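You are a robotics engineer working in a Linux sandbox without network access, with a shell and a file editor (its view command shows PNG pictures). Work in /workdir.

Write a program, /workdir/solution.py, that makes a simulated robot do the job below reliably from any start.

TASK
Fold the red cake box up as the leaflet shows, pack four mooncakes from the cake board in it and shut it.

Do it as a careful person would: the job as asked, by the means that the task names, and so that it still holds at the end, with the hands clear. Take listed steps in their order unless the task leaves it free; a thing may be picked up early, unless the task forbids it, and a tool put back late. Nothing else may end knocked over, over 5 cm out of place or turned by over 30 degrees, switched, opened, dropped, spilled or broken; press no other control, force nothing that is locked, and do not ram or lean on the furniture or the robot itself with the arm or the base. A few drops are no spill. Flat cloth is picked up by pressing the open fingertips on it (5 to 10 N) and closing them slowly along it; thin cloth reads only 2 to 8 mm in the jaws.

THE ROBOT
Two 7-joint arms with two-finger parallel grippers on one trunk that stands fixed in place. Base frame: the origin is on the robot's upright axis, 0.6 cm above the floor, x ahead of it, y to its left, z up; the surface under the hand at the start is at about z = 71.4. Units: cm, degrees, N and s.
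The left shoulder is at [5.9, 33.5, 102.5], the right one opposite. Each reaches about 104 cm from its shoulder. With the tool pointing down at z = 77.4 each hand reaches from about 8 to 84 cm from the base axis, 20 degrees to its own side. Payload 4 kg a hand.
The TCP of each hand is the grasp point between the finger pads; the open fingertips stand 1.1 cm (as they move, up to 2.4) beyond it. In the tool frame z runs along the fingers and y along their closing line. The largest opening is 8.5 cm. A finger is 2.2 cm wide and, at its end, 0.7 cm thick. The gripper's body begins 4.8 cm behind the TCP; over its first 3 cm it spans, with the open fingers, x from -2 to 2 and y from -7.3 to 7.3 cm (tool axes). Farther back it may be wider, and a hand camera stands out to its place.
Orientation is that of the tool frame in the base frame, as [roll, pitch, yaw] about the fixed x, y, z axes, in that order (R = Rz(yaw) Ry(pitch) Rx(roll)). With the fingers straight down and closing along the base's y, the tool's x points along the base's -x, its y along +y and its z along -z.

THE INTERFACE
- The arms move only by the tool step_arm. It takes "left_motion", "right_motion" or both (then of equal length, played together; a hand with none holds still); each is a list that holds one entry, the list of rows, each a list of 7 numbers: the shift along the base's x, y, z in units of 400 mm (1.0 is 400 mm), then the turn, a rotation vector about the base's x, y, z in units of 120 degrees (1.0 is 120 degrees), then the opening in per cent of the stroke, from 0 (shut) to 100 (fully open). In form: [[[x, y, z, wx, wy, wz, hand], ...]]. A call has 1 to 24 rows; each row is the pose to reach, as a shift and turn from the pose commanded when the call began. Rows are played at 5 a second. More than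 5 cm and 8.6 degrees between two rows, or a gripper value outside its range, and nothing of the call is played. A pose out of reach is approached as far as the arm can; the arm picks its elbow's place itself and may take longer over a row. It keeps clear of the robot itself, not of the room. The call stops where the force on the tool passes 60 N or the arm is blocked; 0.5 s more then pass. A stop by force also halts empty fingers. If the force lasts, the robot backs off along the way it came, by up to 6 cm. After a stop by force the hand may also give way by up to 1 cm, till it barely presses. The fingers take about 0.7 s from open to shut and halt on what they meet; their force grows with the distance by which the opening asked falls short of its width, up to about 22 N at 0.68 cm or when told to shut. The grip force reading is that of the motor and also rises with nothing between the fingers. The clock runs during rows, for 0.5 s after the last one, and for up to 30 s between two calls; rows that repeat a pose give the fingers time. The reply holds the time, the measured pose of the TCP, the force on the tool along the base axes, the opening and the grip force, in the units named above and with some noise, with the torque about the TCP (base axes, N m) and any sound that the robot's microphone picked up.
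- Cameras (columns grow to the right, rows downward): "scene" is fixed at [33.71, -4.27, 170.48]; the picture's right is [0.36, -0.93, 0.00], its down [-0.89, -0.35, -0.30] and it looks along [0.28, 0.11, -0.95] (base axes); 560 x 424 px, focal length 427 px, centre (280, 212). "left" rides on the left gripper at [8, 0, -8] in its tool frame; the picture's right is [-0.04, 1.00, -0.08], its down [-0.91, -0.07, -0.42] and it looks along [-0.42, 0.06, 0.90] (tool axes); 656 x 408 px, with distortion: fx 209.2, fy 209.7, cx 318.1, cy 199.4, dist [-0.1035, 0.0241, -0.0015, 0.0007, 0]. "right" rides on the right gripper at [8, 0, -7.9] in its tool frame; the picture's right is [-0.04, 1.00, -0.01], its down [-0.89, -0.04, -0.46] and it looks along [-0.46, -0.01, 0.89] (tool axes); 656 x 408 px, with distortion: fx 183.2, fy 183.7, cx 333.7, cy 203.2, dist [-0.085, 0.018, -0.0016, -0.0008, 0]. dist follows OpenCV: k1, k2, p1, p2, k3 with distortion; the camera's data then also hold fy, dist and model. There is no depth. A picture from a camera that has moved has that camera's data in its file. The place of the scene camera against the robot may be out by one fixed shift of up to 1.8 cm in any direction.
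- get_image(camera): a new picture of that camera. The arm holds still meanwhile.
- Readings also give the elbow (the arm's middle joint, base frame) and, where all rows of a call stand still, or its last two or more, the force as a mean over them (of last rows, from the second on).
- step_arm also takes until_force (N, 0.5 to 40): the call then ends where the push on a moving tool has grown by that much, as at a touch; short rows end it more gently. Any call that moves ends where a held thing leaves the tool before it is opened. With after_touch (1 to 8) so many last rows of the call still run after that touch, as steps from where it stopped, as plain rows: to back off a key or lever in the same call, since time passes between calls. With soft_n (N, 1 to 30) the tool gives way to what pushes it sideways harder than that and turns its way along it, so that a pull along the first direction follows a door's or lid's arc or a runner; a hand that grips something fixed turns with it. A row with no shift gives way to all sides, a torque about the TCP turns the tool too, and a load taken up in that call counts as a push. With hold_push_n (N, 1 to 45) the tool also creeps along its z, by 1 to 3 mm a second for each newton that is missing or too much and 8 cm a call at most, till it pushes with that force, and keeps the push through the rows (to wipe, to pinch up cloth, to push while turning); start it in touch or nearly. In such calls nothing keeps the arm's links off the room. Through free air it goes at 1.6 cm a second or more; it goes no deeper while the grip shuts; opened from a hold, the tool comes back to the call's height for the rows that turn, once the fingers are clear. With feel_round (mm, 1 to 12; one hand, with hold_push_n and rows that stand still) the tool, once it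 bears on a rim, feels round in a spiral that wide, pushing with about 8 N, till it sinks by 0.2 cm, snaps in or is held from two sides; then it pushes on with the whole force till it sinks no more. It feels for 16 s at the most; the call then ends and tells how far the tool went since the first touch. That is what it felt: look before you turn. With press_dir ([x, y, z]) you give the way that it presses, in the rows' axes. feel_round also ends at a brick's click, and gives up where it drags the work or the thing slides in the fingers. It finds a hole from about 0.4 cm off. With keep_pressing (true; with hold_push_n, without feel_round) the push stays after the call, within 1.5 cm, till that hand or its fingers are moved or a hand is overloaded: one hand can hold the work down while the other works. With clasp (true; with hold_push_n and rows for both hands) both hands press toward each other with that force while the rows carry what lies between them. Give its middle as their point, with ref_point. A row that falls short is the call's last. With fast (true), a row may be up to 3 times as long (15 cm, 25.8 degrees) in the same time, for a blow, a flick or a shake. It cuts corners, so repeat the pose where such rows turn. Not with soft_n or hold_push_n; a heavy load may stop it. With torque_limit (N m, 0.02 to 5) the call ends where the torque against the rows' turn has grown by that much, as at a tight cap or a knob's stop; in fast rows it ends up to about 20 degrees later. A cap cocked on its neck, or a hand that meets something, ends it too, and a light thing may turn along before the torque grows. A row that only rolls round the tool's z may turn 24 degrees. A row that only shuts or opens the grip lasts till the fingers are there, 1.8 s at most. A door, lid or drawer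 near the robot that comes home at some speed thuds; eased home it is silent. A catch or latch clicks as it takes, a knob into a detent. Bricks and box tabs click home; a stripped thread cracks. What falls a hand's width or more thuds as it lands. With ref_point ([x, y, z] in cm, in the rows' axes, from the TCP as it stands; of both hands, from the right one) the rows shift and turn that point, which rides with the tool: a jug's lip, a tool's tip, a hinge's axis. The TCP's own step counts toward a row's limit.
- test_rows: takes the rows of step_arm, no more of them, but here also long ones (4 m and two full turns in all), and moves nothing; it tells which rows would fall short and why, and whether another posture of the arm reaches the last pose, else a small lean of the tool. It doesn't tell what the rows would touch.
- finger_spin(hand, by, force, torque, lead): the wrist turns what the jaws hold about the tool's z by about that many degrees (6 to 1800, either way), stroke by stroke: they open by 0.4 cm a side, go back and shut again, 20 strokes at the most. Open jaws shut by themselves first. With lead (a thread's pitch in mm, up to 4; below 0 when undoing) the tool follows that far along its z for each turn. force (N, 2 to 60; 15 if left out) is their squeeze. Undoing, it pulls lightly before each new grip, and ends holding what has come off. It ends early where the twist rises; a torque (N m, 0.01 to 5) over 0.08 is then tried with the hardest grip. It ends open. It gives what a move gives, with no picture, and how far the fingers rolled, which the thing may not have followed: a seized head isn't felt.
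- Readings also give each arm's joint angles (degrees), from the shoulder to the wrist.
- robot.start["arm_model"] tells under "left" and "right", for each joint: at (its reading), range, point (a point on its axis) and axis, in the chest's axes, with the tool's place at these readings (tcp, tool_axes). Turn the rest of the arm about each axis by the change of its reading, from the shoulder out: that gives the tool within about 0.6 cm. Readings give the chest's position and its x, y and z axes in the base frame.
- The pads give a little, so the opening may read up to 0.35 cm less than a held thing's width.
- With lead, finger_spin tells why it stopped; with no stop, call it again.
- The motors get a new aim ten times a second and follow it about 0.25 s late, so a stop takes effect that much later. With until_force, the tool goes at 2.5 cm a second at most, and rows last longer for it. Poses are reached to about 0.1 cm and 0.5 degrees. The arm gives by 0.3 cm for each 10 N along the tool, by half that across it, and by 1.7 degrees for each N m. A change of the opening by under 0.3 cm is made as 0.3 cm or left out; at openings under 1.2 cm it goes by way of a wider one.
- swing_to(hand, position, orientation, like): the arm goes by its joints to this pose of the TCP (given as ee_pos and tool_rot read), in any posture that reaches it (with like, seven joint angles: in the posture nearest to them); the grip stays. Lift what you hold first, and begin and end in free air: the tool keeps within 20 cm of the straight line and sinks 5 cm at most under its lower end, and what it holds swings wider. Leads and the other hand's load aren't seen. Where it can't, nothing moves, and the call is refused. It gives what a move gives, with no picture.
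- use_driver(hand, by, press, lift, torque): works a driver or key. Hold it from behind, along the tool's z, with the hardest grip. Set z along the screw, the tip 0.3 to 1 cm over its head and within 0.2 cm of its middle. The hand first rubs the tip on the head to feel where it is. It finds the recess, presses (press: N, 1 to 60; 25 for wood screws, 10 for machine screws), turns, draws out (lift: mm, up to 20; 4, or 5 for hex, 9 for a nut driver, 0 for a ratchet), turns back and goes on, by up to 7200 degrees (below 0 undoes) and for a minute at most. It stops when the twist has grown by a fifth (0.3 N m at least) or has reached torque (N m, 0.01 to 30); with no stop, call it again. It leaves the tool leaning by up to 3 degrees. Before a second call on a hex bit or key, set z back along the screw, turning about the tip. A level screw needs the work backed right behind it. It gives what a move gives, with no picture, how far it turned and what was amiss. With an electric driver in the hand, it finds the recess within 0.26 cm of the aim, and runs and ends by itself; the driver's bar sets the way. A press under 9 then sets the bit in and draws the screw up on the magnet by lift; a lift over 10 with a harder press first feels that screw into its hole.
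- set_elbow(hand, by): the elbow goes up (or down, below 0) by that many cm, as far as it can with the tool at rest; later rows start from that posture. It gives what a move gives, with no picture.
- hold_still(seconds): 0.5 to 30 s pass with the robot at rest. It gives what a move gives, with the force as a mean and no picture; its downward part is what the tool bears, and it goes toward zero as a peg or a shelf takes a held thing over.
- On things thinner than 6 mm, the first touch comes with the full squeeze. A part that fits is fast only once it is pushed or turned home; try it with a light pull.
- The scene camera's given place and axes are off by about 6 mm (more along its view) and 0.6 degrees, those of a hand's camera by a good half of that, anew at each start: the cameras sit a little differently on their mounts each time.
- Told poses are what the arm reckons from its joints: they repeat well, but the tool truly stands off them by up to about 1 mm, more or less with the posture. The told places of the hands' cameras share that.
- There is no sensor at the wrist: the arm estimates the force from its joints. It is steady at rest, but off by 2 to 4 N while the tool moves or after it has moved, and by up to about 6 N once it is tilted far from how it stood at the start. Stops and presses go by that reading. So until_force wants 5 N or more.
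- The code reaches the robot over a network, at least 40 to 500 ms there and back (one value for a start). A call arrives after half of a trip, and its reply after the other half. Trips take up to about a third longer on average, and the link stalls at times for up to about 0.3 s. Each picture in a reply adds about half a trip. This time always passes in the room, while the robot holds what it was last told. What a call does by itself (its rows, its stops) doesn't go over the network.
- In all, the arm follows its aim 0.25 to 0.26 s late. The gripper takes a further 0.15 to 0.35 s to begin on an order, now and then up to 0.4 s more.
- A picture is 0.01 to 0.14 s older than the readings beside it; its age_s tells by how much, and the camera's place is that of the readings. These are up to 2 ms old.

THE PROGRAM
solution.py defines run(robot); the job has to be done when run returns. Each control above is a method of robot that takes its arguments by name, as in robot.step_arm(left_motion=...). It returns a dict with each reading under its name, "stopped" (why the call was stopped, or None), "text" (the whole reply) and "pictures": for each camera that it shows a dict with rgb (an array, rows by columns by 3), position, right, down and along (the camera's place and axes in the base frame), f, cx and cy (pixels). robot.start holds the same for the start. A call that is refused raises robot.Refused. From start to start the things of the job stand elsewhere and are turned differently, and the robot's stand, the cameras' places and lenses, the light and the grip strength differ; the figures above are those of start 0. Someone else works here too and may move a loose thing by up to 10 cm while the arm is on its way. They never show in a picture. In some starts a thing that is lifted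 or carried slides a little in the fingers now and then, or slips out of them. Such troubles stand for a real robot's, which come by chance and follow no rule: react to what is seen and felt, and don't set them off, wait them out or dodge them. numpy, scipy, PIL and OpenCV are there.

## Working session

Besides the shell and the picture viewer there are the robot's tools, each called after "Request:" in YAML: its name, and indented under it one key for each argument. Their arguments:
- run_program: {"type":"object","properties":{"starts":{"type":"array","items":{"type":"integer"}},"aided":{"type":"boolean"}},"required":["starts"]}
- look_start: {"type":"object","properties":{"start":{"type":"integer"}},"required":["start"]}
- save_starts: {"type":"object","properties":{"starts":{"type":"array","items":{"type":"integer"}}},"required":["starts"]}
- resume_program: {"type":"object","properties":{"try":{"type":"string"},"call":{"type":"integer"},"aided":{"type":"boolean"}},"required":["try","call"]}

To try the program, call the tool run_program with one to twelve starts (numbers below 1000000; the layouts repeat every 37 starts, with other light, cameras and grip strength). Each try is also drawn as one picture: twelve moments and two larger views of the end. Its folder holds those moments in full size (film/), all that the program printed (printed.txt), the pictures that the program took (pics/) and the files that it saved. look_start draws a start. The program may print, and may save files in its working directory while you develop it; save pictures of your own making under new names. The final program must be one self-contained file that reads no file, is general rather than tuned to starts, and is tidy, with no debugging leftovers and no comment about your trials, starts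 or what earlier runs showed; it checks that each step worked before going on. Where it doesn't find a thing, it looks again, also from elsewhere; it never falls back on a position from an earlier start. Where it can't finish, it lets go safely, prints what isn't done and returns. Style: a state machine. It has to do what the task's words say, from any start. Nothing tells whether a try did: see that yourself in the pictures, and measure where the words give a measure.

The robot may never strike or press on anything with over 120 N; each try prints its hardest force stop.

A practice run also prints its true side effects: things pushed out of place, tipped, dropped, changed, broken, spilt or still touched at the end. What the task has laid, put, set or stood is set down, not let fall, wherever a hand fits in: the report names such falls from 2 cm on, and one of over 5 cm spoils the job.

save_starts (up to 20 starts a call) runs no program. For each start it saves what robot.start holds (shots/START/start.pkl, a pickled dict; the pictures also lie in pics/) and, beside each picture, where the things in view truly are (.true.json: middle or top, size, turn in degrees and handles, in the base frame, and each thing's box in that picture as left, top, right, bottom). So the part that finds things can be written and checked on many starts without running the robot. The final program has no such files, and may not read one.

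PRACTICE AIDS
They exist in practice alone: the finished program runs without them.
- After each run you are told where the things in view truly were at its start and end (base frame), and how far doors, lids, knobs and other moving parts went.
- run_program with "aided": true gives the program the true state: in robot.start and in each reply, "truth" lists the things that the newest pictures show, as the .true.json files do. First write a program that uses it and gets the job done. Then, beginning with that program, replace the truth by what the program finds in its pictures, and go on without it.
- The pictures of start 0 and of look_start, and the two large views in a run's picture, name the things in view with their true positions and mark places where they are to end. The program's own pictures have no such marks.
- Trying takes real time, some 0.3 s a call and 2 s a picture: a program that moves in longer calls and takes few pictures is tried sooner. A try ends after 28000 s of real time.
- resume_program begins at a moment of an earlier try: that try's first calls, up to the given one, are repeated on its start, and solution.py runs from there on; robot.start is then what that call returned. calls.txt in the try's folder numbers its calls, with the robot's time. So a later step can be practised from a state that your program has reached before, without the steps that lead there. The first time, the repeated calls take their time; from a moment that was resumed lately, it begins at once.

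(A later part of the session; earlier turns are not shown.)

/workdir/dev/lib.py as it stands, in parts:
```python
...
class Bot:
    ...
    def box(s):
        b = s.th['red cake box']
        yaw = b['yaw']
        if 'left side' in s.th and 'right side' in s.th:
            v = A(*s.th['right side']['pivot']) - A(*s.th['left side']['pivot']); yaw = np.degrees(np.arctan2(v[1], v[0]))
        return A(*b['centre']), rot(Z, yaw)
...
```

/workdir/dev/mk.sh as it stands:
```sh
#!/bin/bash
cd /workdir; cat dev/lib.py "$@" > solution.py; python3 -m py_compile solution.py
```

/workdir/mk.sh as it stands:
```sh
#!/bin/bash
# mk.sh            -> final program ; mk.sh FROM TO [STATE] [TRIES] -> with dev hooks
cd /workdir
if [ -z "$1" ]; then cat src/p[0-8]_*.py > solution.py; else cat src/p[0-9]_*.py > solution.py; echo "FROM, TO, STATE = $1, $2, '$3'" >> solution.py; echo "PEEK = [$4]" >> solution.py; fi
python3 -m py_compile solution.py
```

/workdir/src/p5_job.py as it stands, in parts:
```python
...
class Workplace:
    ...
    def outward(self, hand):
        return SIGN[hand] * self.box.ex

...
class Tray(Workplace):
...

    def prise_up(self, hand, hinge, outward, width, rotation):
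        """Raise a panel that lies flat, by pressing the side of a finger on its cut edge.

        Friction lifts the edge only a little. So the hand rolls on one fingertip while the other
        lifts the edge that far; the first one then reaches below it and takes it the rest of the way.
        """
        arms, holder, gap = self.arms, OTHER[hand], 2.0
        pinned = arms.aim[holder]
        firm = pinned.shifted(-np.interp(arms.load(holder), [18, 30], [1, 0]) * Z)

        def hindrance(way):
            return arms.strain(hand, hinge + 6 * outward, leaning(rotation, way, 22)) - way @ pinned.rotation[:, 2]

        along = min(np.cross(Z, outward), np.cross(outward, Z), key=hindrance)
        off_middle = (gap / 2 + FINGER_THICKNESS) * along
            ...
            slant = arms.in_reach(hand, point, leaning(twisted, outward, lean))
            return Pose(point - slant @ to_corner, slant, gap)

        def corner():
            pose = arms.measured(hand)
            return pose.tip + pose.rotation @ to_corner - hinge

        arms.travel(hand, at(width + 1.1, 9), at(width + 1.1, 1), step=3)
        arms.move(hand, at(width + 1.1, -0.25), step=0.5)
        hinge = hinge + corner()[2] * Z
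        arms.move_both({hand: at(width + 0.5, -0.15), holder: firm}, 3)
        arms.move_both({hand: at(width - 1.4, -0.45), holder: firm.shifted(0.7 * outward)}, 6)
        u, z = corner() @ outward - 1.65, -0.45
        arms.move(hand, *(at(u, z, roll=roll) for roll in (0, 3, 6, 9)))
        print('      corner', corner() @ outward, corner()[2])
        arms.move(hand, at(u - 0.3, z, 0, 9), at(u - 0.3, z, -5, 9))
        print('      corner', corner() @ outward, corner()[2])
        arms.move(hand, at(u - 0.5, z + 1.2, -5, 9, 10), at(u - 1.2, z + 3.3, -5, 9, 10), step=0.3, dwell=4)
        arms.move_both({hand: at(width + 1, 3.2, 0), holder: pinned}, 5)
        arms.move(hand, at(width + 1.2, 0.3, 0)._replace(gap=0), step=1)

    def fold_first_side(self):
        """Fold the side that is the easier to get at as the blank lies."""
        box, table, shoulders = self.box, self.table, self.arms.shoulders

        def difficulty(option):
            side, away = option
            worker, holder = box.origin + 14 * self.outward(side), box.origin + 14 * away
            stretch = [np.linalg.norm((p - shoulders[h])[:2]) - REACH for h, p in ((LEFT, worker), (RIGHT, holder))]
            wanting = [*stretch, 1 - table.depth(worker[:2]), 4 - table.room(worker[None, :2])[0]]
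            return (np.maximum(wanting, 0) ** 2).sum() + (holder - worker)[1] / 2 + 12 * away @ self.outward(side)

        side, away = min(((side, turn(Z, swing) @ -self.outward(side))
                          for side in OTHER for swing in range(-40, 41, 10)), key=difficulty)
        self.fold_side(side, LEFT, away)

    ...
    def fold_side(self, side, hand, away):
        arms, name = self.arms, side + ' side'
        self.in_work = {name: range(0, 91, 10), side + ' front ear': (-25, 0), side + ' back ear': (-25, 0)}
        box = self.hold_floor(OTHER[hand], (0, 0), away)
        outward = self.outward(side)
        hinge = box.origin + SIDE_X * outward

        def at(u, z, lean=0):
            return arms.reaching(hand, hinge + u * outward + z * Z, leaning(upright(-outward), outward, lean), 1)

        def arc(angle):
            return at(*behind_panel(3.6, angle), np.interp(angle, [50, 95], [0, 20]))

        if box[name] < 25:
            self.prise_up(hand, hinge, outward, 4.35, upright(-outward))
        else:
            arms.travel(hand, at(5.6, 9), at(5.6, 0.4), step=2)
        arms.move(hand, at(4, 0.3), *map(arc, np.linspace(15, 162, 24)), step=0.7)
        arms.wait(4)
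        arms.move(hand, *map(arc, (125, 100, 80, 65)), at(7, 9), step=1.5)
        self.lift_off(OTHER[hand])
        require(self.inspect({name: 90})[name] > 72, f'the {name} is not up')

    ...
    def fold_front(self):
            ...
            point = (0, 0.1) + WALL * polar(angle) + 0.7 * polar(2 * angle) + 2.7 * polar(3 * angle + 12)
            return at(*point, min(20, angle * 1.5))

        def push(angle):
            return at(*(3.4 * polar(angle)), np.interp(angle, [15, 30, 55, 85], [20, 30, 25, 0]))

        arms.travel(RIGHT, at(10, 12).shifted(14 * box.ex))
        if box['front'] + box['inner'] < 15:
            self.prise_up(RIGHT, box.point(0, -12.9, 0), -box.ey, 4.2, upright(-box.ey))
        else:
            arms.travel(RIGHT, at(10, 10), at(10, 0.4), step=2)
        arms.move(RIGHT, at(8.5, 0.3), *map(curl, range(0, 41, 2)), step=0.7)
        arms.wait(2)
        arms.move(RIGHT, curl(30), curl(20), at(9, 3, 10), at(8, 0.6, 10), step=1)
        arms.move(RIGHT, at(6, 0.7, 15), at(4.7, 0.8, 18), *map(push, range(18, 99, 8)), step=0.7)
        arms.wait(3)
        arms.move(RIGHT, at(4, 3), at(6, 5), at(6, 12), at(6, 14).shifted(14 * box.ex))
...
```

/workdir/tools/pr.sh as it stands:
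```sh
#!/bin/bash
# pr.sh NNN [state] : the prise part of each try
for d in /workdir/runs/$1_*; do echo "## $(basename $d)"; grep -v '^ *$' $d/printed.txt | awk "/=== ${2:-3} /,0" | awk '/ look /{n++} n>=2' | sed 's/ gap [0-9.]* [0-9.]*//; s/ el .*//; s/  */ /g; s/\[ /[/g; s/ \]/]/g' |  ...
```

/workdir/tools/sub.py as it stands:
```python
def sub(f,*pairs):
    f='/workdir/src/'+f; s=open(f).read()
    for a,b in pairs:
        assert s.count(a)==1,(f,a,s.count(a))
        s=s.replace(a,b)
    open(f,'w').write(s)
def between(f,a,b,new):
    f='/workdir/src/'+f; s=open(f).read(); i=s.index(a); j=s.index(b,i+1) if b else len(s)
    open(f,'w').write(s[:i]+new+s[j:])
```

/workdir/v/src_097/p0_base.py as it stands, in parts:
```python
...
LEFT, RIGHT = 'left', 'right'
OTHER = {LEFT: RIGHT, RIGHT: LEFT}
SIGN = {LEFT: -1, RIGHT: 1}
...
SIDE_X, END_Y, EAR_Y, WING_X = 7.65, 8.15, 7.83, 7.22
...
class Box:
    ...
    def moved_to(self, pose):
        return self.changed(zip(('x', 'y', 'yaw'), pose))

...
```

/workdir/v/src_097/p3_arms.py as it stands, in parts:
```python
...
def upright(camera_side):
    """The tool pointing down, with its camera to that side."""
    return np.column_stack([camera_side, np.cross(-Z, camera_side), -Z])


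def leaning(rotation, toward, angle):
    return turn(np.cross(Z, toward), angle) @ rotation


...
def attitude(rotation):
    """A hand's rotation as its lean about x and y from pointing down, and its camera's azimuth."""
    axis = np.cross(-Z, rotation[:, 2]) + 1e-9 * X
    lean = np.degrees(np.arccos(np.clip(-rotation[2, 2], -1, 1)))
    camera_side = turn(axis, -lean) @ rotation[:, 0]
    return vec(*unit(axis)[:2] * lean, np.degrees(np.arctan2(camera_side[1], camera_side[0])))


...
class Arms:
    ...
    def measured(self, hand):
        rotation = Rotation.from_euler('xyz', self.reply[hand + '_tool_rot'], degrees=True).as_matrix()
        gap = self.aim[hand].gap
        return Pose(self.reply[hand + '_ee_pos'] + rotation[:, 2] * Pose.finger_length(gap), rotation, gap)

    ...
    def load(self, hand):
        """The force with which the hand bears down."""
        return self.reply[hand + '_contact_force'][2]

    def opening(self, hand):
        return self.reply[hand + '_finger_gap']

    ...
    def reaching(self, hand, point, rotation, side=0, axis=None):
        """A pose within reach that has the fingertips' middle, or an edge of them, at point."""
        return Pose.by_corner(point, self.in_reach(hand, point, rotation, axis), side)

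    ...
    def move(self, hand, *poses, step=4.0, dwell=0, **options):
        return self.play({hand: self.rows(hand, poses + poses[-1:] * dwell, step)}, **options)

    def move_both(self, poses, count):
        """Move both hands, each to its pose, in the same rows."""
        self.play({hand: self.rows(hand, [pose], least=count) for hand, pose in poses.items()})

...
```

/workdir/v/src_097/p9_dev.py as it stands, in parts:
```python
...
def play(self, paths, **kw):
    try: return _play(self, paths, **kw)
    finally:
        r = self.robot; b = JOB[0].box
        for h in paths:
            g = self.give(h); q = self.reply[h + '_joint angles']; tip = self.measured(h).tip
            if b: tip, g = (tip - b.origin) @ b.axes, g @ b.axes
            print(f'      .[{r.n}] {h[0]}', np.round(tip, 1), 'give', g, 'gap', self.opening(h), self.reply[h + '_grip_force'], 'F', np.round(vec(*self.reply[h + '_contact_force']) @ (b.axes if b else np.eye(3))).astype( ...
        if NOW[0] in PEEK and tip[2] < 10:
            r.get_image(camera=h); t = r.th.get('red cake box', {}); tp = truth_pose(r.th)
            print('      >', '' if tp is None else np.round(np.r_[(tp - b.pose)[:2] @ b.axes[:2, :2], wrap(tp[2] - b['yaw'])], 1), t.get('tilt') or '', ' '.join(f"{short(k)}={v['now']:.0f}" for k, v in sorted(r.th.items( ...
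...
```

```bash
cd /workdir && Q=1 B=32 tools/pr.sh 099; B=26 tools/pr.sh 100
```

```text
## 099_start152
 .[39] l [-13.6 -0.1 0.] give [-0.18 -0.02 0.15] F [-7 -2 8] # q [13 35 -4 135 10 10 17]
 .[39] r [-0.1 0.4 0.4] give [-0.06 0.32 1.86] F [5 -9 30] # q [33 57 -10 79 -25 43 12]
 > [-0.1 0.1 -0.3] 
 .[41] l [-13.3 -0.1 0.1] give [-1.64 -0.02 0.49] F [-29 3 19] # q [15 35 -3 133 10 14 16]
 .[41] r [-0.3 0.6 0.4] give [0.45 0.52 1.88] F [8 -8 30] # q [33 57 -10 79 -25 43 11]
 > [-0.1 0.1 -0.3] 
 .[43] l [-13.2 -0.2 0.3] give [-1.46 -0.09 0.45] F [-24 1 19] # q [-2 38 -16 128 8 22 25]
 > [-0. 0.1 -0.] LS=5
 corner 4.590906739648162 -0.03958338588736865
 .[45] l [-13.2 0.1 0.2] give [-1.45 -0.04 0.38] F [-25 2 17] # q [-3 39 -17 126 12 24 30]
 > [-0. 0.1 -0.2] 
 corner 4.292764992202557 -0.1185466809084943
 .[47] l [-11.3 -0.1 2.9] give [-0.48 -0.18 0.01] F [-10 -1 -2] # q [-16 35 -28 132 10 17 37]
 > [0.8 0.1 0.1] LS=43
 .[49] l [-14.1 -0. 3.2] give [0.02 -0.01 0.02] F [0 -1 0] # q [8 29 -9 135 13 17 20]
 .[49] r [-0.6 0.8 0.4] give [-0.59 0.74 1.86] F [-3 -1 25] # q [33 57 -11 79 -26 42 12]
 > [0.8 0.1 0.1] LS=18
 .[51] l [-14.3 0. 0.3] give [-0.03 0.03 -0.] F [0 -2 3] # q [10 34 -6 136 15 11 19]
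 > [0.8 0.1 0.1] 
 .[54] l [-5.3 -0. 1.] give [0.01 -0.02 0.02] F [-1 -1 2] # q [0 37 -16 140 12 -12 25]
 > [0.8 0.1 -0.] 
 .[57] l [-15.8 -0. 9.] give [-0.01 -0.02 0.03] F [0 0 0] # q [0 18 -16 134 9 30 26]
 > [0.8 0.1 -0.] 
 .[59] r [0. 0. 0.8] give [0.01 0.02 -0.06] F [0 0 -1] # q [33 56 -10 80 -25 44 11]
 > [0.8 0.1 -0.] 
 .[61] r [-0. 0. 11.9] give [0. 0.03 -0.08] F [0 -1 -2] # q [34 46 -8 76 -23 56 4]
 .[62] l [-15.7 12.5 17.] give [0.01 0.07 0.] F [1 -4 1] # q [-39 23 -49 112 22 54 160]
 [65] look lr [43.7 14.1 -48.3] err [0.05 -0.12] 0.4 ag [0.89 0.99 0.89 0.99] LS=19/18 LFE=0/nan LBE=0/0 
RuntimeError: <run_path>.Setback: the left side is not up
## 100_start158
 .[39] l [-13.5 -0. 0.] give [-0.06 -0.08 0.15] F [-1 0 3]
 .[39] r [-0.4 0.1 0.3] give [-0.37 0.1 2.25] F [10 0 31]
 > [-0.1 0. -0.4] 
 .[41] l [-13.2 0. 0.] give [-1.62 -0.06 0.47] F [-20 1 5]
 .[41] r [-1.1 0.2 0.3] give [-0.31 0.23 2.24] F [12 2 31]
 > [-0.1 0.1 -0.2] 
 .[43] l [-13.2 0. 0.3] give [-1.55 -0.05 0.44] F [-20 0 4]
 > [-0.1 0. -0.4] LS=6
 corner 4.5376207686972085 -0.0446941024111851
 .[45] l [-13.2 -0.2 0.3] give [-1.62 -0.05 0.44] F [-21 1 5]
 > [-0.1 0.1 -0.4] 
 corner 4.314891847940272 -0.04375223285580887
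 .[47] l [-10.9 -0.1 2.9] give [-0.25 -0.01 -0.02] F [-5 1 -2]
 > [-0. 0.1 -0.2] LS=62
 .[49] l [-14.1 -0.1 3.2] give [0.01 -0.09 0.] F [0 1 0]
 .[49] r [-1.1 0.2 0.4] give [-1.01 0.23 1.84] F [-3 3 19]
 > [-0. 0.1 -0.2] LS=30
 .[51] l [-14.3 -0.1 0.3] give [-0.05 -0.08 0.01] F [0 0 1]
 > [-0. 0.1 -0.2] 
 .[54] l [-5.8 0.1 2.] give [-0.48 0.12 0.96] F [-9 -4 16]
 > [-0. 0.1 -0.2] LBE=-20 LFE=-20 LS=144
 [65] look lr [49.4 12.1 -119.5] err [-0.01 -0.21] 0.1 ag [0.97 0.95 0.97 0.95] LS=88/86 LFE=-22/-20 LBE=-21/nan 
```

```bash
cd /workdir && python3 - <<'EOF'
exec(open('tools/sub.py').read())
between('p5_job.py','        arms.move(hand, *(at(u, z, roll=roll) for roll in (0, 3, 6, 9)))','    def fold_first_side(','''        arms.move(hand, *(at(u, z, roll=roll) for roll in (0, 3, 6, 9.5)), at(u - 0.3, z, 0, 9.5), at(u - 0.3, z, -5, 9.5))
        arms.move(hand, at(u - 0.4, z + 1.2, -5, 9.5, 10), step=0.3)
        slid = np.clip(corner() @ outward + 0.25 - width, -1.5, 0)
        print('      slid', slid, corner() @ outward + 0.25 - width, corner()[2])
        arms.move(hand, at(u - 1.2 + slid / 2, z + 3.3, -5, 9.5, 10), step=0.3, dwell=4)
        arms.move_both({hand: at(width + 1, 3.2, 0), holder: pinned}, 5)
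        arms.move(hand, at(width + 1.2, 0.3, 0)._replace(gap=0), step=1)
        return self.box.moved_to(self.box.pose + slid * outward)

''')
sub('p5_job.py',("""        outward = self.outward(side)
        hinge = box.origin + SIDE_X * outward

        def at(u, z, lean=0):
            return arms.reaching(hand, hinge + u * outward + z * Z, leaning(upright(-outward), outward, lean), 1)
""","""        outward = self.outward(side)

        def at(u, z, lean=0):
            point = box.point(SIGN[side] * (SIDE_X + u), 0, z)
            return arms.reaching(hand, point, leaning(upright(-outward), outward, lean), 1)
"""),("self.prise_up(hand, hinge, outward, 4.35, upright(-outward))","box = self.prise_up(hand, box.origin + SIDE_X * outward, outward, 4.35)"),
("self.prise_up(RIGHT, box.point(0, -12.9, 0), -box.ey, 4.2, upright(-box.ey))","box = self.prise_up(RIGHT, box.point(0, -12.9, 0), -box.ey, 4.2)"),
("outward, width, rotation):","outward, width):"),
("arms, holder, gap = self.arms, OTHER[hand], 2.0","arms, holder, rotation, gap = self.arms, OTHER[hand], upright(-outward), 2.0"))
EOF
./mk.sh 0 5 "" 3,5
```

```text
(no output)
```

Request:
run_program:
  starts: [152,153,147,142]
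  aided: true

```text
start 152: the program ran to its end; ended at 116 s after 65 calls; force stops 0; side effects: none; picture: runs/101_start152/film.png
truly, at the start (base frame, cm): red cake box middle [43.1, 14.8, 73.1], turned -49.0 degrees; mooncake middle [54.6, -25.5, 75.5], turned -68.0 degrees; red cake box inside top [43.2, 14.9, 73.2], turned -49.0 degrees; mooncake middle [48.9, -31.7, 75.5], turned -96.0 degrees; mooncake middle [47.5, -15.8, 75.5], turned -77.0 degrees; mooncake middle [41.9, -21.3, 75.5], turned -8.0 degrees; cake board middle [49.1, -23.5, 73.5], turned -44.0 degrees; red cake box right side middle [49.5, 7.4, 73.1], turned to 0.0 degrees (shut 90.0, open 0.0); red cake box right front ear middle [41.6, 0.5, 73.1], turned to -0.0 degrees (shut 90.0, open 0.0); red cake box front wall middle [35.3, 8.0, 73.1], turned to -0.0 degrees (shut 90.0, open 0.0); red cake box wall top middle [33.4, 6.4, 73.1], turned to -0.0 degrees (shut 90.0, open 0.0); red cake box right back ear middle [57.3, 14.2, 73.1], turned to 0.0 degrees (shut 90.0, open 0.0); red cake box inner wall middle [31.6, 4.8, 73.1], turned to -0.0 degrees (shut 90.0, open 0.0); red cake box back wall middle [50.9, 21.6, 73.1], turned to -0.0 degrees (shut 90.0, open 0.0); red cake box left side middle [36.6, 22.2, 73.1], turned to 0.0 degrees (shut 90.0, open 0.0); red cake box left front ear middle [28.7, 15.3, 73.1], turned to -0.0 degrees (shut 90.0, open 0.0)
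truly, at the end (base frame, cm): red cake box middle [43.7, 14.3, 73.1], turned -48.0 degrees; mooncake middle [54.6, -25.5, 75.5], turned -68.0 degrees; red cake box inside top [43.8, 14.4, 73.2], turned -48.0 degrees; mooncake middle [48.9, -31.7, 75.5], turned -96.0 degrees; mooncake middle [47.5, -15.8, 75.5], turned -77.0 degrees; mooncake middle [41.9, -21.3, 75.5], turned -8.0 degrees; red cake box right front ear middle [42.3, -0.1, 73.1], turned to 0.0 degrees (shut 90.0, open 0.0); red cake box left back ear middle [44.9, 28.4, 73.1], turned to 0.0 degrees (shut 90.0, open 0.0); red cake box left lid wing middle [53.1, 34.4, 73.1], turned to 0.0 degrees (shut 90.0, open 0.0); red cake box right side middle [50.2, 6.9, 73.1], turned to 0.0 degrees (shut 90.0, open 0.0); red cake box left side middle [37.2, 21.6, 73.1], turned to 0.0 degrees (shut 90.0, open 0.0); red cake box front wall middle [36.0, 7.4, 73.1], turned to 0.1 degrees (shut 90.0, open 0.0); red cake box wall top middle [34.1, 5.8, 73.1], turned to -0.0 degrees (shut 90.0, open 0.0); red cake box back wall middle [51.4, 21.1, 73.1], turned to 0.0 degrees (shut 90.0, open 0.0); red cake box inner wall middle [32.3, 4.1, 73.1], turned to -0.0 degrees (shut 90.0, open 0.0); cake board middle [49.1, -23.5, 73.5], turned -44.0 degrees
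truly, parts that move: red cake box right side turns from 90 (shut) to 0 (open) degrees: 0 at the start, 0 to 0 on the way, 0 at the end; red cake box right front ear turns from 90 (shut) to 0 (open) degrees: -0 at the start, -0 to -0 on the way, 0 at the end; red cake box front wall turns from 90 (shut) to 0 (open) degrees: -0 at the start, -0 to 0.1 on the way, 0.1 at the end; red cake box wall top turns from 90 (shut) to 0 (open) degrees: -0 at the start, -0 to -0 on the way, -0 at the end; red cake box right back ear turns from 90 (shut) to 0 (open) degrees: 0 at the start, 0 to 0.1 on the way, 0.1 at the end; red cake box inner wall turns from 90 (shut) to 0 (open) degrees: -0 at the start, -0 to -0 on the way, -0 at the end; red cake box back wall turns from 90 (shut) to 0 (open) degrees: -0 at the start, -0 to -0 on the way, 0 at the end; red cake box left side turns from 90 (shut) to 0 (open) degrees: 0 at the start, 0 to 9.2 on the way, 0 at the end

start 153: the program ran to its end; ended at 178 s after 118 calls; force stops 0; side effects: none; picture: runs/101_start153/film.png
truly, at the start (base frame, cm): red cake box middle [62.0, 16.6, 72.6], turned 2.0 degrees; mooncake middle [84.2, -11.4, 74.9], turned -139.0 degrees; red cake box inside top [62.0, 16.8, 72.7], turned 2.0 degrees; mooncake middle [69.5, -12.0, 74.9], turned -147.0 degrees; mooncake middle [72.9, -6.4, 74.9], turned -3.0 degrees; mooncake middle [79.1, -16.6, 74.9], turned 152.0 degrees; red cake box left back ear middle [51.8, 26.5, 72.6], turned to 0.0 degrees (shut 90.0, open 0.0); red cake box left side middle [52.2, 16.2, 72.6], turned to 0.0 degrees (shut 90.0, open 0.0); red cake box back wall middle [61.6, 26.9, 72.6], turned to -0.0 degrees (shut 90.0, open 0.0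); red cake box left lid wing middle [52.4, 36.7, 72.6], turned to 0.0 degrees (shut 90.0, open 0.0); red cake box left front ear middle [52.6, 5.7, 72.6], turned to -0.0 degrees (shut 90.0, open 0.0); red cake box lid middle [61.2, 36.7, 72.6], turned to 0.0 degrees (shut 90.0, open 0.0); red cake box front wall middle [62.4, 6.3, 72.6], turned to -0.0 degrees (shut 90.0, open 0.0); red cake box right back ear middle [71.4, 27.2, 72.6], turned to 0.0 degrees (shut 90.0, open 0.0); red cake box wall top middle [62.4, 3.8, 72.6], turned to -0.0 degrees (shut 90.0, open 0.0); red cake box right side middle [71.8, 17.0, 72.6], turned to 0.0 degrees (shut 90.0, open 0.0)
truly, at the end (base frame, cm): red cake box middle [53.2, 13.2, 72.6], turned -92.0 degrees; mooncake middle [84.2, -11.4, 74.9], turned -139.0 degrees; red cake box inside top [53.3, 13.2, 72.7], turned -92.0 degrees; mooncake middle [69.5, -12.0, 74.9], turned -147.0 degrees; mooncake middle [72.9, -6.4, 74.9], turned -3.0 degrees; mooncake middle [79.1, -16.6, 74.9], turned 152.0 degrees; red cake box left side middle [53.4, 20.8, 74.7], turned to 89.7 degrees (shut 90.0, open 0.0); red cake box right side middle [52.9, 5.3, 74.7], turned to 85.6 degrees (shut 90.0, open 0.0); red cake box left front ear middle [43.4, 22.6, 74.7], turned to -32.5 degrees (shut 90.0, open 0.0); red cake box right front ear middle [42.5, 5.0, 74.7], turned to -15.9 degrees (shut 90.0, open 0.0); red cake box right back ear middle [63.0, 4.3, 74.7], turned to -15.9 degrees (shut 90.0, open 0.0); red cake box left back ear middle [63.4, 21.8, 74.7], turned to -32.5 degrees (shut 90.0, open 0.0); red cake box front wall middle [42.9, 13.5, 72.6], turned to 0.1 degrees (shut 90.0, open 0.0); red cake box wall top middle [40.4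, 13.6, 72.6], turned to -0.0 degrees (shut 90.0, open 0.0); red cake box back wall middle [63.5, 12.8, 72.6], turned to -0.0 degrees (shut 90.0, open 0.0); red cake box right lid wing middle [73.3, 3.6, 72.6], turned to 0.0 degrees (shut 90.0, open 0.0)
truly, parts that move: red cake box left back ear turns from 90 (shut) to 0 (open) degrees: 0 at the start, -64.4 to 0.1 on the way, -32.5 at the end; red cake box left side turns from 90 (shut) to 0 (open) degrees: 0 at the start, 0 to 156.3 on the way, 89.7 at the end; red cake box back wall turns from 90 (shut) to 0 (open) degrees: -0 at the start, -0.4 to -0 on the way, -0 at the end; red cake box left lid wing turns from 90 (shut) to 0 (open) degrees: 0 at the start, 0 to 0.1 on the way, 0.1 at the end; red cake box left front ear turns from 90 (shut) to 0 (open) degrees: -0 at the start, -64.4 to 0.2 on the way, -32.5 at the end; red cake box lid turns from 90 (shut) to 0 (open) degrees: 0 at the start, 0 to 0 on the way, -0 at the end; red cake box front wall turns from 90 (shut) to 0 (open) degrees: -0 at the start, -0 to 0.1 on the way, 0.1 at the end; red cake box right back ear turns from 90 (shut) to 0 (open) degrees: 0 at the start, -38.3 to 0 on the way, -15.9 at the end

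start 147: the program ran to its end; ended at 178 s after 118 calls; force stops 0; side effects: none; picture: runs/101_start147/film.png
truly, at the start (base frame, cm): red cake box middle [62.0, 17.1, 71.7], turned -33.0 degrees; mooncake middle [87.9, -9.5, 74.0], turned 94.0 degrees; red cake box inside top [62.1, 17.3, 71.9], turned -33.0 degrees; mooncake middle [75.4, -10.5, 74.0], turned 77.0 degrees; mooncake middle [81.1, -3.1, 74.0], turned 70.0 degrees; mooncake middle [81.9, -19.2, 74.0], turned 166.0 degrees; red cake box left side middle [53.8, 22.5, 71.7], turned to 0.0 degrees (shut 90.0, open 0.0); red cake box left back ear middle [59.4, 31.1, 71.7], turned to 0.0 degrees (shut 90.0, open 0.0); red cake box back wall middle [67.6, 25.8, 71.7], turned to -0.0 degrees (shut 90.0, open 0.0); red cake box left front ear middle [48.0, 13.7, 71.7], turned to -0.0 degrees (shut 90.0, open 0.0); red cake box front wall middle [56.3, 8.5, 71.7], turned to -0.0 degrees (shut 90.0, open 0.0); red cake box wall top middle [54.9, 6.4, 71.7], turned to -0.0 degrees (shut 90.0, open 0.0); red cake box left lid wing middle [65.8, 39.0, 71.7], turned to 0.0 degrees (shut 90.0, open 0.0); red cake box right side middle [70.2, 11.7, 71.7], turned to 0.0 degrees (shut 90.0, open 0.0); red cake box inner wall middle [53.6, 4.4, 71.7], turned to 0.0 degrees (shut 90.0, open 0.0); red cake box lid middle [73.0, 33.9, 71.7], turned to 0.0 degrees (shut 90.0, open 0.0)
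truly, at the end (base frame, cm): red cake box middle [53.2, 24.9, 71.7], turned -104.0 degrees; mooncake middle [87.9, -9.5, 74.0], turned 94.0 degrees; red cake box inside top [53.4, 24.9, 71.9], turned -104.0 degrees; mooncake middle [75.4, -10.5, 74.0], turned 77.0 degrees; mooncake middle [81.1, -3.1, 74.0], turned 70.0 degrees; mooncake middle [81.9, -19.2, 74.0], turned 166.0 degrees; red cake box left front ear middle [45.5, 36.2, 73.9], turned to -31.4 degrees (shut 90.0, open 0.0); red cake box right back ear middle [60.7, 13.9, 73.9], turned to -31.1 degrees (shut 90.0, open 0.0); red cake box right side middle [51.4, 17.5, 73.9], turned to 89.1 degrees (shut 90.0, open 0.0); red cake box left side middle [55.0, 32.4, 73.9], turned to 89.0 degrees (shut 90.0, open 0.0); red cake box right front ear middle [41.2, 18.5, 73.9], turned to -31.1 degrees (shut 90.0, open 0.0); red cake box left back ear middle [64.9, 31.3, 73.9], turned to -31.4 degrees (shut 90.0, open 0.0); red cake box right lid wing middle [71.0, 11.6, 71.7], turned to 0.0 degrees (shut 90.0, open 0.0); red cake box front wall middle [43.1, 27.4, 71.7], turned to 0.1 degrees (shut 90.0, open 0.0); red cake box back wall middle [63.2, 22.5, 71.7], turned to -0.0 degrees (shut 90.0, open 0.0); red cake box wall top middle [40.7, 27.9, 71.8], turned to -0.0 degrees (shut 90.0, open 0.0)
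truly, parts that move: red cake box left side turns from 90 (shut) to 0 (open) degrees: 0 at the start, 0 to 155.9 on the way, 89 at the end; red cake box left back ear turns from 90 (shut) to 0 (open) degrees: 0 at the start, -62.9 to 0 on the way, -31.4 at the end; red cake box back wall turns from 90 (shut) to 0 (open) degrees: -0 at the start, -0.4 to -0 on the way, -0 at the end; red cake box left front ear turns from 90 (shut) to 0 (open) degrees: -0 at the start, -63 to -0 on the way, -31.4 at the end; red cake box front wall turns from 90 (shut) to 0 (open) degrees: -0 at the start, -0 to 0.1 on the way, 0.1 at the end; red cake box wall top turns from 90 (shut) to 0 (open) degrees: -0 at the start, -0 to -0 on the way, -0 at the end; red cake box left lid wing turns from 90 (shut) to 0 (open) degrees: 0 at the start, 0 to 0 on the way, 0 at the end; red cake box right side turns from 90 (shut) to 0 (open) degrees: 0 at the start, 0 to 155.5 on the way, 89.1 at the end

start 142: the program ran to its end; ended at 202 s after 119 calls; force stops 0; side effects: none; picture: runs/101_start142/film.png
truly, at the start (base frame, cm): red cake box middle [64.0, 21.0, 72.0], turned 36.0 degrees; mooncake middle [87.4, -12.2, 74.5], turned 177.0 degrees; red cake box inside top [63.9, 21.2, 72.1], turned 36.0 degrees; mooncake middle [79.4, -4.5, 74.5], turned -68.0 degrees; mooncake middle [85.9, -6.2, 74.5], turned -21.0 degrees; mooncake middle [77.9, -15.9, 74.5], turned 171.0 degrees; red cake box back wall middle [57.9, 29.4, 72.0], turned to -0.0 degrees (shut 90.0, open 0.0); red cake box left back ear middle [50.1, 23.6, 72.0], turned to 0.0 degrees (shut 90.0, open 0.0); red cake box lid middle [52.2, 37.3, 72.0], turned to 0.0 degrees (shut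 90.0, open 0.0); red cake box left lid wing middle [44.9, 32.4, 72.0], turned to 0.0 degrees (shut 90.0, open 0.0); red cake box right back ear middle [65.9, 35.1, 72.0], turned to 0.0 degrees (shut 90.0, open 0.0); red cake box left side middle [56.1, 15.3, 72.0], turned to 0.0 degrees (shut 90.0, open 0.0); red cake box right lid wing middle [59.2, 42.8, 72.0], turned to 0.0 degrees (shut 90.0, open 0.0); red cake box right side middle [72.0, 26.8, 72.0], turned to 0.0 degrees (shut 90.0, open 0.0); red cake box lid flap middle [46.7, 44.9, 72.0], turned to 0.0 degrees (shut 90.0, open 0.0); red cake box front wall middle [70.1, 12.7, 72.0], turned to -0.0 degrees (shut 90.0, open 0.0)
truly, at the end (base frame, cm): red cake box middle [53.2, 23.9, 72.0], turned -104.0 degrees; mooncake middle [87.4, -12.2, 74.5], turned 177.0 degrees; red cake box inside top [53.4, 23.8, 72.1], turned -104.0 degrees; mooncake middle [79.4, -4.5, 74.5], turned -68.0 degrees; mooncake middle [85.9, -6.2, 74.5], turned -21.0 degrees; mooncake middle [77.9, -15.9, 74.5], turned 171.0 degrees; red cake box left front ear middle [45.5, 35.1, 74.1], turned to -29.3 degrees (shut 90.0, open 0.0); red cake box right side middle [51.3, 16.3, 74.1], turned to 85.0 degrees (shut 90.0, open 0.0); red cake box right back ear middle [61.1, 13.3, 74.1], turned to -11.6 degrees (shut 90.0, open 0.0); red cake box left side middle [55.1, 31.3, 74.1], turned to 89.3 degrees (shut 90.0, open 0.0); red cake box right front ear middle [41.0, 18.3, 74.1], turned to -11.5 degrees (shut 90.0, open 0.0); red cake box left back ear middle [65.0, 30.0, 74.1], turned to -29.4 degrees (shut 90.0, open 0.0); red cake box right lid wing middle [70.8, 10.3, 72.0], turned to 0.0 degrees (shut 90.0, open 0.0); red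 cake box back wall middle [63.2, 21.3, 72.0], turned to -0.0 degrees (shut 90.0, open 0.0); red cake box front wall middle [43.2, 26.4, 72.0], turned to 0.0 degrees (shut 90.0, open 0.0); red cake box wall top middle [40.8, 27.0, 72.0], turned to -0.0 degrees (shut 90.0, open 0.0)
truly, parts that move: red cake box back wall turns from 90 (shut) to 0 (open) degrees: -0 at the start, -0.3 to -0 on the way, -0 at the end; red cake box left back ear turns from 90 (shut) to 0 (open) degrees: 0 at the start, -60.1 to 0.2 on the way, -29.4 at the end; red cake box lid turns from 90 (shut) to 0 (open) degrees: 0 at the start, 0 to 0 on the way, 0 at the end; red cake box left lid wing turns from 90 (shut) to 0 (open) degrees: 0 at the start, 0 to 0.2 on the way, 0.2 at the end; red cake box right back ear turns from 90 (shut) to 0 (open) degrees: 0 at the start, -27.9 to 0 on the way, -11.6 at the end; red cake box left side turns from 90 (shut) to 0 (open) degrees: 0 at the start, 0 to 155 on the way, 89.3 at the end; red cake box right lid wing turns from 90 (shut) to 0 (open) degrees: 0 at the start, 0 to 0 on the way, 0 at the end; red cake box right side turns from 90 (shut) to 0 (open) degrees: 0 at the start, 0 to 146.5 on the way, 85 at the end
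```

```bash
cd /workdir && cat > tools/pr.sh <<'EOF'
#!/bin/bash
# pr.sh NNN : the prise part of each try
for d in /workdir/runs/$1_*; do echo "## $(basename $d)"; grep -v '^ *$' $d/printed.txt | sed 's/ gap [0-9.]* [0-9.]*//; s/ el .*//; s/  */ /g; s/\[ /[/g; s/ \]/]/g' | if [ -z "$Q" ]; then sed 's/ # q.*//'; else cat; fi | awk '/^ >/{printf "%s", $0; next} {printf "\n%s", $0}' | cut -c1-170 > /tmp/p.txt; grep -B${A:-4} -A${B:-1} slid /tmp/p.txt; grep -E "Error|Setback" /tmp/p.txt; done
EOF
tools/pr.sh 101
```

```text
## 101_start142
 .[41] l [13.4 -0. 0.3] give [1.76 0.08 0.7] F [24 -6 1]
 .[41] r [0.7 0. 0.3] give [0.29 0.07 2.81] F [-20 -2 29] > [0.3 0.1 -0.1] RS=3
 .[43] l [13.3 0.4 0.4] give [1.51 0.25 0.49] F [20 -4 0] > [0.2 0.2 0.2] RS=7
 .[45] l [12.9 0.5 1.3] give [1.21 0.35 0.45] F [16 0 0] > [0.2 0.2 0.4] RS=24
 slid -0.10809759037258893 -0.10809759037258893 1.1547362498892397
 .[47] l [11.3 0.2 3.2] give [0.48 0.12 0.25] F [7 1 5] > [0.2 0.2 0.4] RS=59
--
 .[95] l [-13.4 0.1 0.] give [-1.77 0.02 0.48] F [-20 -1 9]
 .[95] r [-0.4 0.2 0.3] give [0.03 0.34 2.69] F [20 -7 33] > [-0.2 0.2 -0.3] 
 .[97] l [-13.4 -0.1 0.3] give [-1.61 0.04 0.45] F [-22 1 3] > [-0.2 0.2 -0.3] LS=6
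 .[99] l [-13.2 -0.1 0.9] give [-1.46 0.03 0.1] F [-19 0 2] > [-0.2 0.2 -0.3] LS=18
 slid 0.0 0.13161579261407308 0.8018280947827208
 .[101] l [-11.3 0. 3.1] give [-0.47 0.13 0.17] F [-7 0 3] > [-0.2 0.2 -0.3] LS=60
## 101_start147
 .[42] l [-12.9 -0. 0.1] give [-1.26 0.06 0.48] F [-24 -2 17]
 .[42] r [0.3 0.3 0.3] give [1.09 0.54 2.83] F [6 -4 27] > [0.3 0.4 0.2] 
 .[44] l [-12.5 0.5 0.1] give [-1.2 0.4 0.29] F [-20 1 13] > [0.6 0.5 -0.] LS=4
 .[46] l [-12.4 0.2 0.4] give [-1.16 0.03 -0.38] F [-15 2 -2] > [0.7 0.5 -0.] LS=10
 slid -0.6417375502976199 -0.6417375502976199 0.32881713793798895
 .[48] l [-10.6 0.2 2.9] give [-0.51 0.03 0.] F [-8 1 2] > [0.9 0.5 -0.5] LS=53
--
 .[94] r [13. 0. 0.1] give [1.37 0.11 0.49] F [26 -5 16]
 .[94] l [-0.3 0.1 0.3] give [-0.92 0.2 1.85] F [-12 -6 36] > [-0.1 0.2 0.2] 
 .[96] r [12.7 0.7 -0.] give [1.32 0.58 0.15] F [22 1 8] > [-0.4 0.4 1.] RS=4
 .[98] r [12.6 0.4 0.3] give [1.31 0.3 -0.55] F [19 3 -1] > [-0.4 0.4 0.8] RS=8
 slid -0.36556969837696407 -0.36556969837696407 0.147807641039023
 .[100] r [10.6 -0. 2.8] give [0.33 -0.14 -0.11] F [6 -1 0] > [-0.4 0.5 1.1] RS=59
## 101_start152
 .[41] l [-13.3 -0.2 0.1] give [-1.66 -0.12 0.48] F [-29 1 18]
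 .[41] r [-0.2 0.5 0.3] give [0.48 0.46 1.84] F [9 -7 28] > [-0.1 0.1 -0.3] 
 .[43] l [-13.1 0.1 0.2] give [-1.34 -0.05 0.36] F [-22 -1 14] > [0.1 0.1 0.2] LS=2
 .[45] l [-12.7 -0.2 0.7] give [-1.05 -0.29 -0.14] F [-15 0 -1] > [0.4 0.2 0.3] LS=9
 slid -0.3152801444096305 -0.3152801444096305 0.5518309911161765
 .[47] l [-10.6 0.1 2.9] give [0.01 -0.04 -0.04] F [-1 -2 -2] > [0.7 0.2 0.3] LS=0
RuntimeError: <run_path>.Setback: the left side is not up
## 101_start153
 .[41] l [13. -0. 0.3] give [1.36 0.08 0.69] F [23 -3 0]
 .[41] r [0.2 0.3 0.3] give [-0.28 0.5 2.55] F [-16 -7 32] > [-0.1 0.3 -0.1] RS=3
 .[43] l [12.7 0.3 0.5] give [1.32 0.16 0.63] F [23 -4 -2] > [-0.4 0.4 -0.5] RS=8
 .[45] l [12.3 0.4 1.6] give [0.97 0.23 0.71] F [19 -1 1] > [-0.4 0.4 -0.3] RS=27
 slid -0.720582216316815 -0.720582216316815 1.4114049708745426
 .[47] l [10.5 0.2 3.4] give [0.33 0.1 0.4] F [7 0 3] > [-0.4 0.4 -0.5] RS=63
--
 .[94] l [-13.3 -0. 0.] give [-1.64 0.06 0.46] F [-26 -2 10]
 .[94] r [-0. 0.1 0.3] give [0.55 0.15 2.04] F [18 -8 34] > [-0.1 0. -0.] 
 .[96] l [-13.2 0.3 0.2] give [-1.53 0.2 0.36] F [-20 -2 6] > [-0.2 0.1 -0.] LS=6
 .[98] l [-13. 0.3 0.8] give [-1.4 0.16 -0.06] F [-20 -1 0] > [-0.2 0.1 -0.] LS=16
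 slid 0.0 0.0034050343290701335 0.6571203967594954
 .[100] l [-11.2 0.3 3.2] give [-0.44 0.2 0.27] F [-8 1 3] > [-0.2 0.1 -0.] LS=59
```

```bash
cd /workdir && grep -E "\[(9[0-9]|100)\] r" runs/101_start147/printed.txt | sed 's/  */ /g' ; grep -E "\[(3[5-9]|4[0-7])\] l" runs/101_start152/printed.txt | sed 's/  */ /g'; ls runs/101_start152/pics | tr '\n' ' '
```

```text
 .[90] r [14.1 -0.2 0. ] give [ 0. -0.09 0.27] gap 2.0 0.1 F [ 1 -2 5] # q [43 61 -6 65 6 55 22] el [ 33 -9 123]
 .[92] r [13.5 -0.1 0. ] give [ 0.02 -0.05 0.14] gap 2.0 0.1 F [ 1 -1 3] # q [43 62 -6 63 6 56 22] el [ 33 -8 123]
 .[94] r [13. 0. 0.1] give [1.37 0.11 0.49] gap 2.0 0.9 F [26 -5 16] # q [44 64 -6 58 6 60 22] el [ 34 -7 121]
 .[96] r [12.7 0.7 -0. ] give [1.32 0.58 0.15] gap 2.05 0.1 F [22 1 8] # q [ 38 70 -11 45 4 72 36] el [ 37 -9 117]
 .[98] r [12.6 0.4 0.3] give [ 1.31 0.3 -0.55] gap 2.0 0.7 F [19 3 -1] # q [ 33 63 -15 62 2 55 40] el [ 38 -13 122]
 .[100] r [10.6 -0. 2.8] give [ 0.33 -0.14 -0.11] gap 2.0 0.1 F [ 6 -1 0] # q [ 34 62 -16 59 2 58 39] el [ 37 -13 122]
 .[35] l [-14.1 -0.2 1. ] give [ 0. -0.07 -0.01] gap 2.0 0.1 F [ 0 -1 2] # q [ 12 33 -4 136 11 12 17] el [ 28 29 138]
 .[37] l [-14.1 -0.1 0. ] give [-0.03 -0.03 0.27] gap 2.0 0.2 F [-1 -1 10] # q [ 13 34 -3 136 12 10 16] el [ 29 28 137]
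 .[39] l [-13.7 -0.2 0. ] give [-0.24 -0.09 0.17] gap 2.0 0.3 F [-6 -2 7] # q [ 13 35 -4 135 11 11 16] el [ 29 28 137]
 .[41] l [-13.3 -0.2 0.1] give [-1.66 -0.12 0.48] gap 2.03 2.7 F [-29 1 18] # q [ 16 35 -3 133 11 14 15] el [ 29 27 137]
 .[43] l [-13.1 0.1 0.2] give [-1.34 -0.05 0.36] gap 2.03 0.5 F [-22 -1 14] # q [ -3 39 -18 126 12 25 30] el [ 32 35 135]
 .[45] l [-12.7 -0.2 0.7] give [-1.05 -0.29 -0.14] gap 2.0 0.0 F [-15 0 -1] # q [-15 38 -25 133 12 13 37] el [ 31 40 136]
 .[47] l [-10.6 0.1 2.9] give [ 0.01 -0.04 -0.04] gap 2.0 0.0 F [-1 -2 -2] # q [-16 35 -29 131 11 17 37] el [ 29 40 137]
000_left.json 000_left.png 000_right.json 000_right.png 000_scene.json 000_scene.png 008_left.json 008_left.png 013_left.json 013_left.png 016_left.json 016_left.png 019_left.json 019_left.png 021_left.json 021_left.png 024_left.json 024_left.png 027_right.json 027_right.png 029_right.json 029_right.png 032_right.json 032_right.png 037_left.json 037_left.png 039_right.json 039_right.png 041_right.json 041_right.png 042_left.json 042_left.png 045_left.json 045_left.png 047_left.json 047_left.png 049_right.json 049_right.png 051_right.json 051_right.png 054_left.json 054_left.png 056_left.json 056_left.png 058_left.json 058_left.png 061_right.json 061_right.png 063_left.json 063_left.png 067_left.json 067_left.png 071_left.json 071_left.png 073_right.json 073_right.png 079_left.json 079_left.png 080_right.json 080_right.png 
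```

```bash
cd /workdir && grep "=== " runs/101_start147/printed.txt; python3 - <<'EOF'
exec(open('tools/sub.py').read())
sub('p9_dev.py',("'gap', self.opening(h),","'rot', np.round(Rotation.from_matrix(self.measured(h).rotation @ self.aim[h].rotation.T).as_rotvec(degrees=True) @ (b.axes if b else np.eye(3)), 1), 'gap', self.opening(h),"))
sub('p5_job.py',("        arms.move(hand, *(at(u, z, roll=roll) for roll in (0, 3, 6, 9.5)), at(u - 0.3, z, 0, 9.5), at(u - 0.3, z, -5, 9.5))\n","""        arms.move(hand, *(at(u, z, roll=roll) for roll in (0, 3, 6, 9.5)))
        print('      >', attitude(arms.aim[hand].rotation), corner()[2], end='')
        arms.move(hand, at(u - 0.3, z, 0, 9.5), at(u - 0.3, z, -5, 9.5))
        print('      >', attitude(arms.aim[hand].rotation), corner()[2])
"""))
EOF
./mk.sh 3 3 "101_start152:3:3,101_start147:5:5" 3,5
```

```text
=== 0 find the box (after call 0)
=== 1 feel the table (after call 6)
=== 2 map the table (after call 10)
=== 3 fold one side up (after call 26)
=== 4 turn the box to the hands (after call 66)
=== 5 fold the other side up (after call 79)
=== end after call 118
```

Request:
resume_program:
  try: "101_start147"
  call: 79
  aided: true

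```text
start 147: the program ran to its end; ended at 178 s after 41 calls; force stops 0; side effects: none; picture: runs/102_start147/film.png
truly, at the start (base frame, cm): red cake box middle [62.0, 17.1, 71.7], turned -33.0 degrees; mooncake middle [87.9, -9.5, 74.0], turned 94.0 degrees; red cake box inside top [62.1, 17.3, 71.9], turned -33.0 degrees; mooncake middle [75.4, -10.5, 74.0], turned 77.0 degrees; mooncake middle [81.1, -3.1, 74.0], turned 70.0 degrees; mooncake middle [81.9, -19.2, 74.0], turned 166.0 degrees; red cake box left side middle [53.8, 22.5, 71.7], turned to 0.0 degrees (shut 90.0, open 0.0); red cake box left back ear middle [59.4, 31.1, 71.7], turned to 0.0 degrees (shut 90.0, open 0.0); red cake box back wall middle [67.6, 25.8, 71.7], turned to -0.0 degrees (shut 90.0, open 0.0); red cake box left front ear middle [48.0, 13.7, 71.7], turned to -0.0 degrees (shut 90.0, open 0.0); red cake box front wall middle [56.3, 8.5, 71.7], turned to -0.0 degrees (shut 90.0, open 0.0); red cake box wall top middle [54.9, 6.4, 71.7], turned to -0.0 degrees (shut 90.0, open 0.0); red cake box left lid wing middle [65.8, 39.0, 71.7], turned to 0.0 degrees (shut 90.0, open 0.0); red cake box right side middle [70.2, 11.7, 71.7], turned to 0.0 degrees (shut 90.0, open 0.0); red cake box inner wall middle [53.6, 4.4, 71.7], turned to 0.0 degrees (shut 90.0, open 0.0); red cake box lid middle [73.0, 33.9, 71.7], turned to 0.0 degrees (shut 90.0, open 0.0)
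truly, at the end (base frame, cm): red cake box middle [53.2, 25.0, 71.7], turned -104.0 degrees; mooncake middle [87.9, -9.5, 74.0], turned 94.0 degrees; red cake box inside top [53.4, 25.0, 71.9], turned -104.0 degrees; mooncake middle [75.4, -10.5, 74.0], turned 77.0 degrees; mooncake middle [81.1, -3.1, 74.0], turned 70.0 degrees; mooncake middle [81.9, -19.2, 74.0], turned 166.0 degrees; red cake box left front ear middle [45.5, 36.3, 73.9], turned to -31.4 degrees (shut 90.0, open 0.0); red cake box right back ear middle [60.8, 14.1, 73.8], turned to -27.7 degrees (shut 90.0, open 0.0); red cake box right side middle [51.4, 17.5, 73.9], turned to 88.2 degrees (shut 90.0, open 0.0); red cake box left side middle [55.0, 32.5, 73.9], turned to 89.0 degrees (shut 90.0, open 0.0); red cake box right front ear middle [41.2, 18.7, 73.8], turned to -27.7 degrees (shut 90.0, open 0.0); red cake box left back ear middle [65.0, 31.4, 73.9], turned to -31.4 degrees (shut 90.0, open 0.0); red cake box right lid wing middle [71.0, 11.6, 71.7], turned to 0.0 degrees (shut 90.0, open 0.0); red cake box front wall middle [43.2, 27.5, 71.7], turned to 0.1 degrees (shut 90.0, open 0.0); red cake box wall top middle [40.8, 28.1, 71.7], turned to -0.0 degrees (shut 90.0, open 0.0); red cake box back wall middle [63.3, 22.6, 71.7], turned to -0.0 degrees (shut 90.0, open 0.0)
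truly, parts that move: red cake box left side turns from 90 (shut) to 0 (open) degrees: 0 at the start, 0 to 155.9 on the way, 89 at the end; red cake box left back ear turns from 90 (shut) to 0 (open) degrees: 0 at the start, -62.9 to 0 on the way, -31.4 at the end; red cake box back wall turns from 90 (shut) to 0 (open) degrees: -0 at the start, -0.4 to -0 on the way, -0 at the end; red cake box left front ear turns from 90 (shut) to 0 (open) degrees: -0 at the start, -63 to -0 on the way, -31.4 at the end; red cake box front wall turns from 90 (shut) to 0 (open) degrees: -0 at the start, -0 to 0.1 on the way, 0.1 at the end; red cake box wall top turns from 90 (shut) to 0 (open) degrees: -0 at the start, -0 to -0 on the way, -0 at the end; red cake box left lid wing turns from 90 (shut) to 0 (open) degrees: 0 at the start, 0 to 0 on the way, 0 at the end; red cake box right side turns from 90 (shut) to 0 (open) degrees: 0 at the start, 0 to 154 on the way, 88.2 at the end
```

```bash
cd /workdir && A=6 tools/pr.sh 102
```

```text
## 102_start147
 .[92] r [13.4 -0. 0.] give [-0.02 0.05 0.16] rot [0.1 -0. 0.2] F [1 -1 2]
 .[92] l [-0. 0. 0.3] give [-0.02 0.07 1.83] rot [0.3 -0.5 0.] F [-1 -8 37] > [0. 0.1 0.4] 
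 .[94] r [13. 0.1 0.] give [1.4 0.2 0.48] rot [-0.3 -1.8 0.4] F [27 -5 15]
 .[94] l [-0.1 0.1 0.3] give [-0.81 0.18 1.85] rot [0.5 0.4 0.2] F [-12 -6 37] > [-0.1 0.2 0.] 
 .[96] r [12.7 0.3 0.2] give [1.31 0.37 0.35] rot [0.2 -1.7 0.2] F [25 -2 12] > [-0.4 0.5 0.7] RS=4 > [3.14 8.97 70.69] -0.12861624388315818 .[98] r [12.7 0.8 0.] give [1
 .[100] r [12.7 0.5 0.3] give [1.3 0.36 -0.51] rot [-0. -1.7 -0.4] F [19 3 -2] > [-0.4 0.5 0.7] RS=8
 slid -0.35425888127409566 -0.35425888127409566 0.18885483805853198
 .[102] r [10.7 0.2 2.9] give [0.38 0.07 -0.03] rot [0.1 -0.5 0.] F [7 0 1] > [-0.4 0.5 0.8] RS=58
```

```bash
cd /workdir && python3 - <<'EOF'
exec(open('tools/sub.py').read())
between('p5_job.py',"        u, z = corner() @ outward - 1.65, -0.45","        arms.move(hand, at(u - 0.4, z + 1.2","""        u, z = corner() @ outward - 1.65, -0.45
        for _ in range(2):
            z += max(arms.load(hand) - unloaded - 2, 0) / 22
            arms.move(hand, at(u, z), step=0.3)
        arms.move(hand, *(at(u, z, roll=roll) for roll in (3, 6, 9, 11)), at(u - 0.3, z, 0, 11), at(u - 0.3, z, -5, 11))
""")
sub('p5_job.py',("        arms.move(hand, at(width + 1.1, -0.25), step=0.5)\n","        unloaded = arms.load(hand)\n        arms.move(hand, at(width + 1.1, -0.25), step=0.5)\n"),
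("at(u - 0.4, z + 1.2, -5, 9.5, 10)","at(u - 0.5, z + 1.1, -5, 11, 10)"),("z + 3.3, -5, 9.5, 10)","z + 3, -5, 11, 10)"))
EOF
./mk.sh 3 3 "101_start152:3:3,101_start147:5:5" 3,5; sed -i 's/s\/ el \.\*\/\/;/s\/ el .*\/\/; s\/ rot \\[[^]]*\\]\/\/;/' tools/pr.sh; cat tools/pr.sh | tail -1 | cut -c1-200
```

```text
for d in /workdir/runs/$1_*; do echo "## $(basename $d)"; grep -v '^ *$' $d/printed.txt | sed 's/ gap [0-9.]* [0-9.]*//; s/ el .*//; s/ rot \[[^]]*\]//; s/  */ /g; s/\[ /[/g; s/ \]/]/g' | if [ -z "$Q"
```

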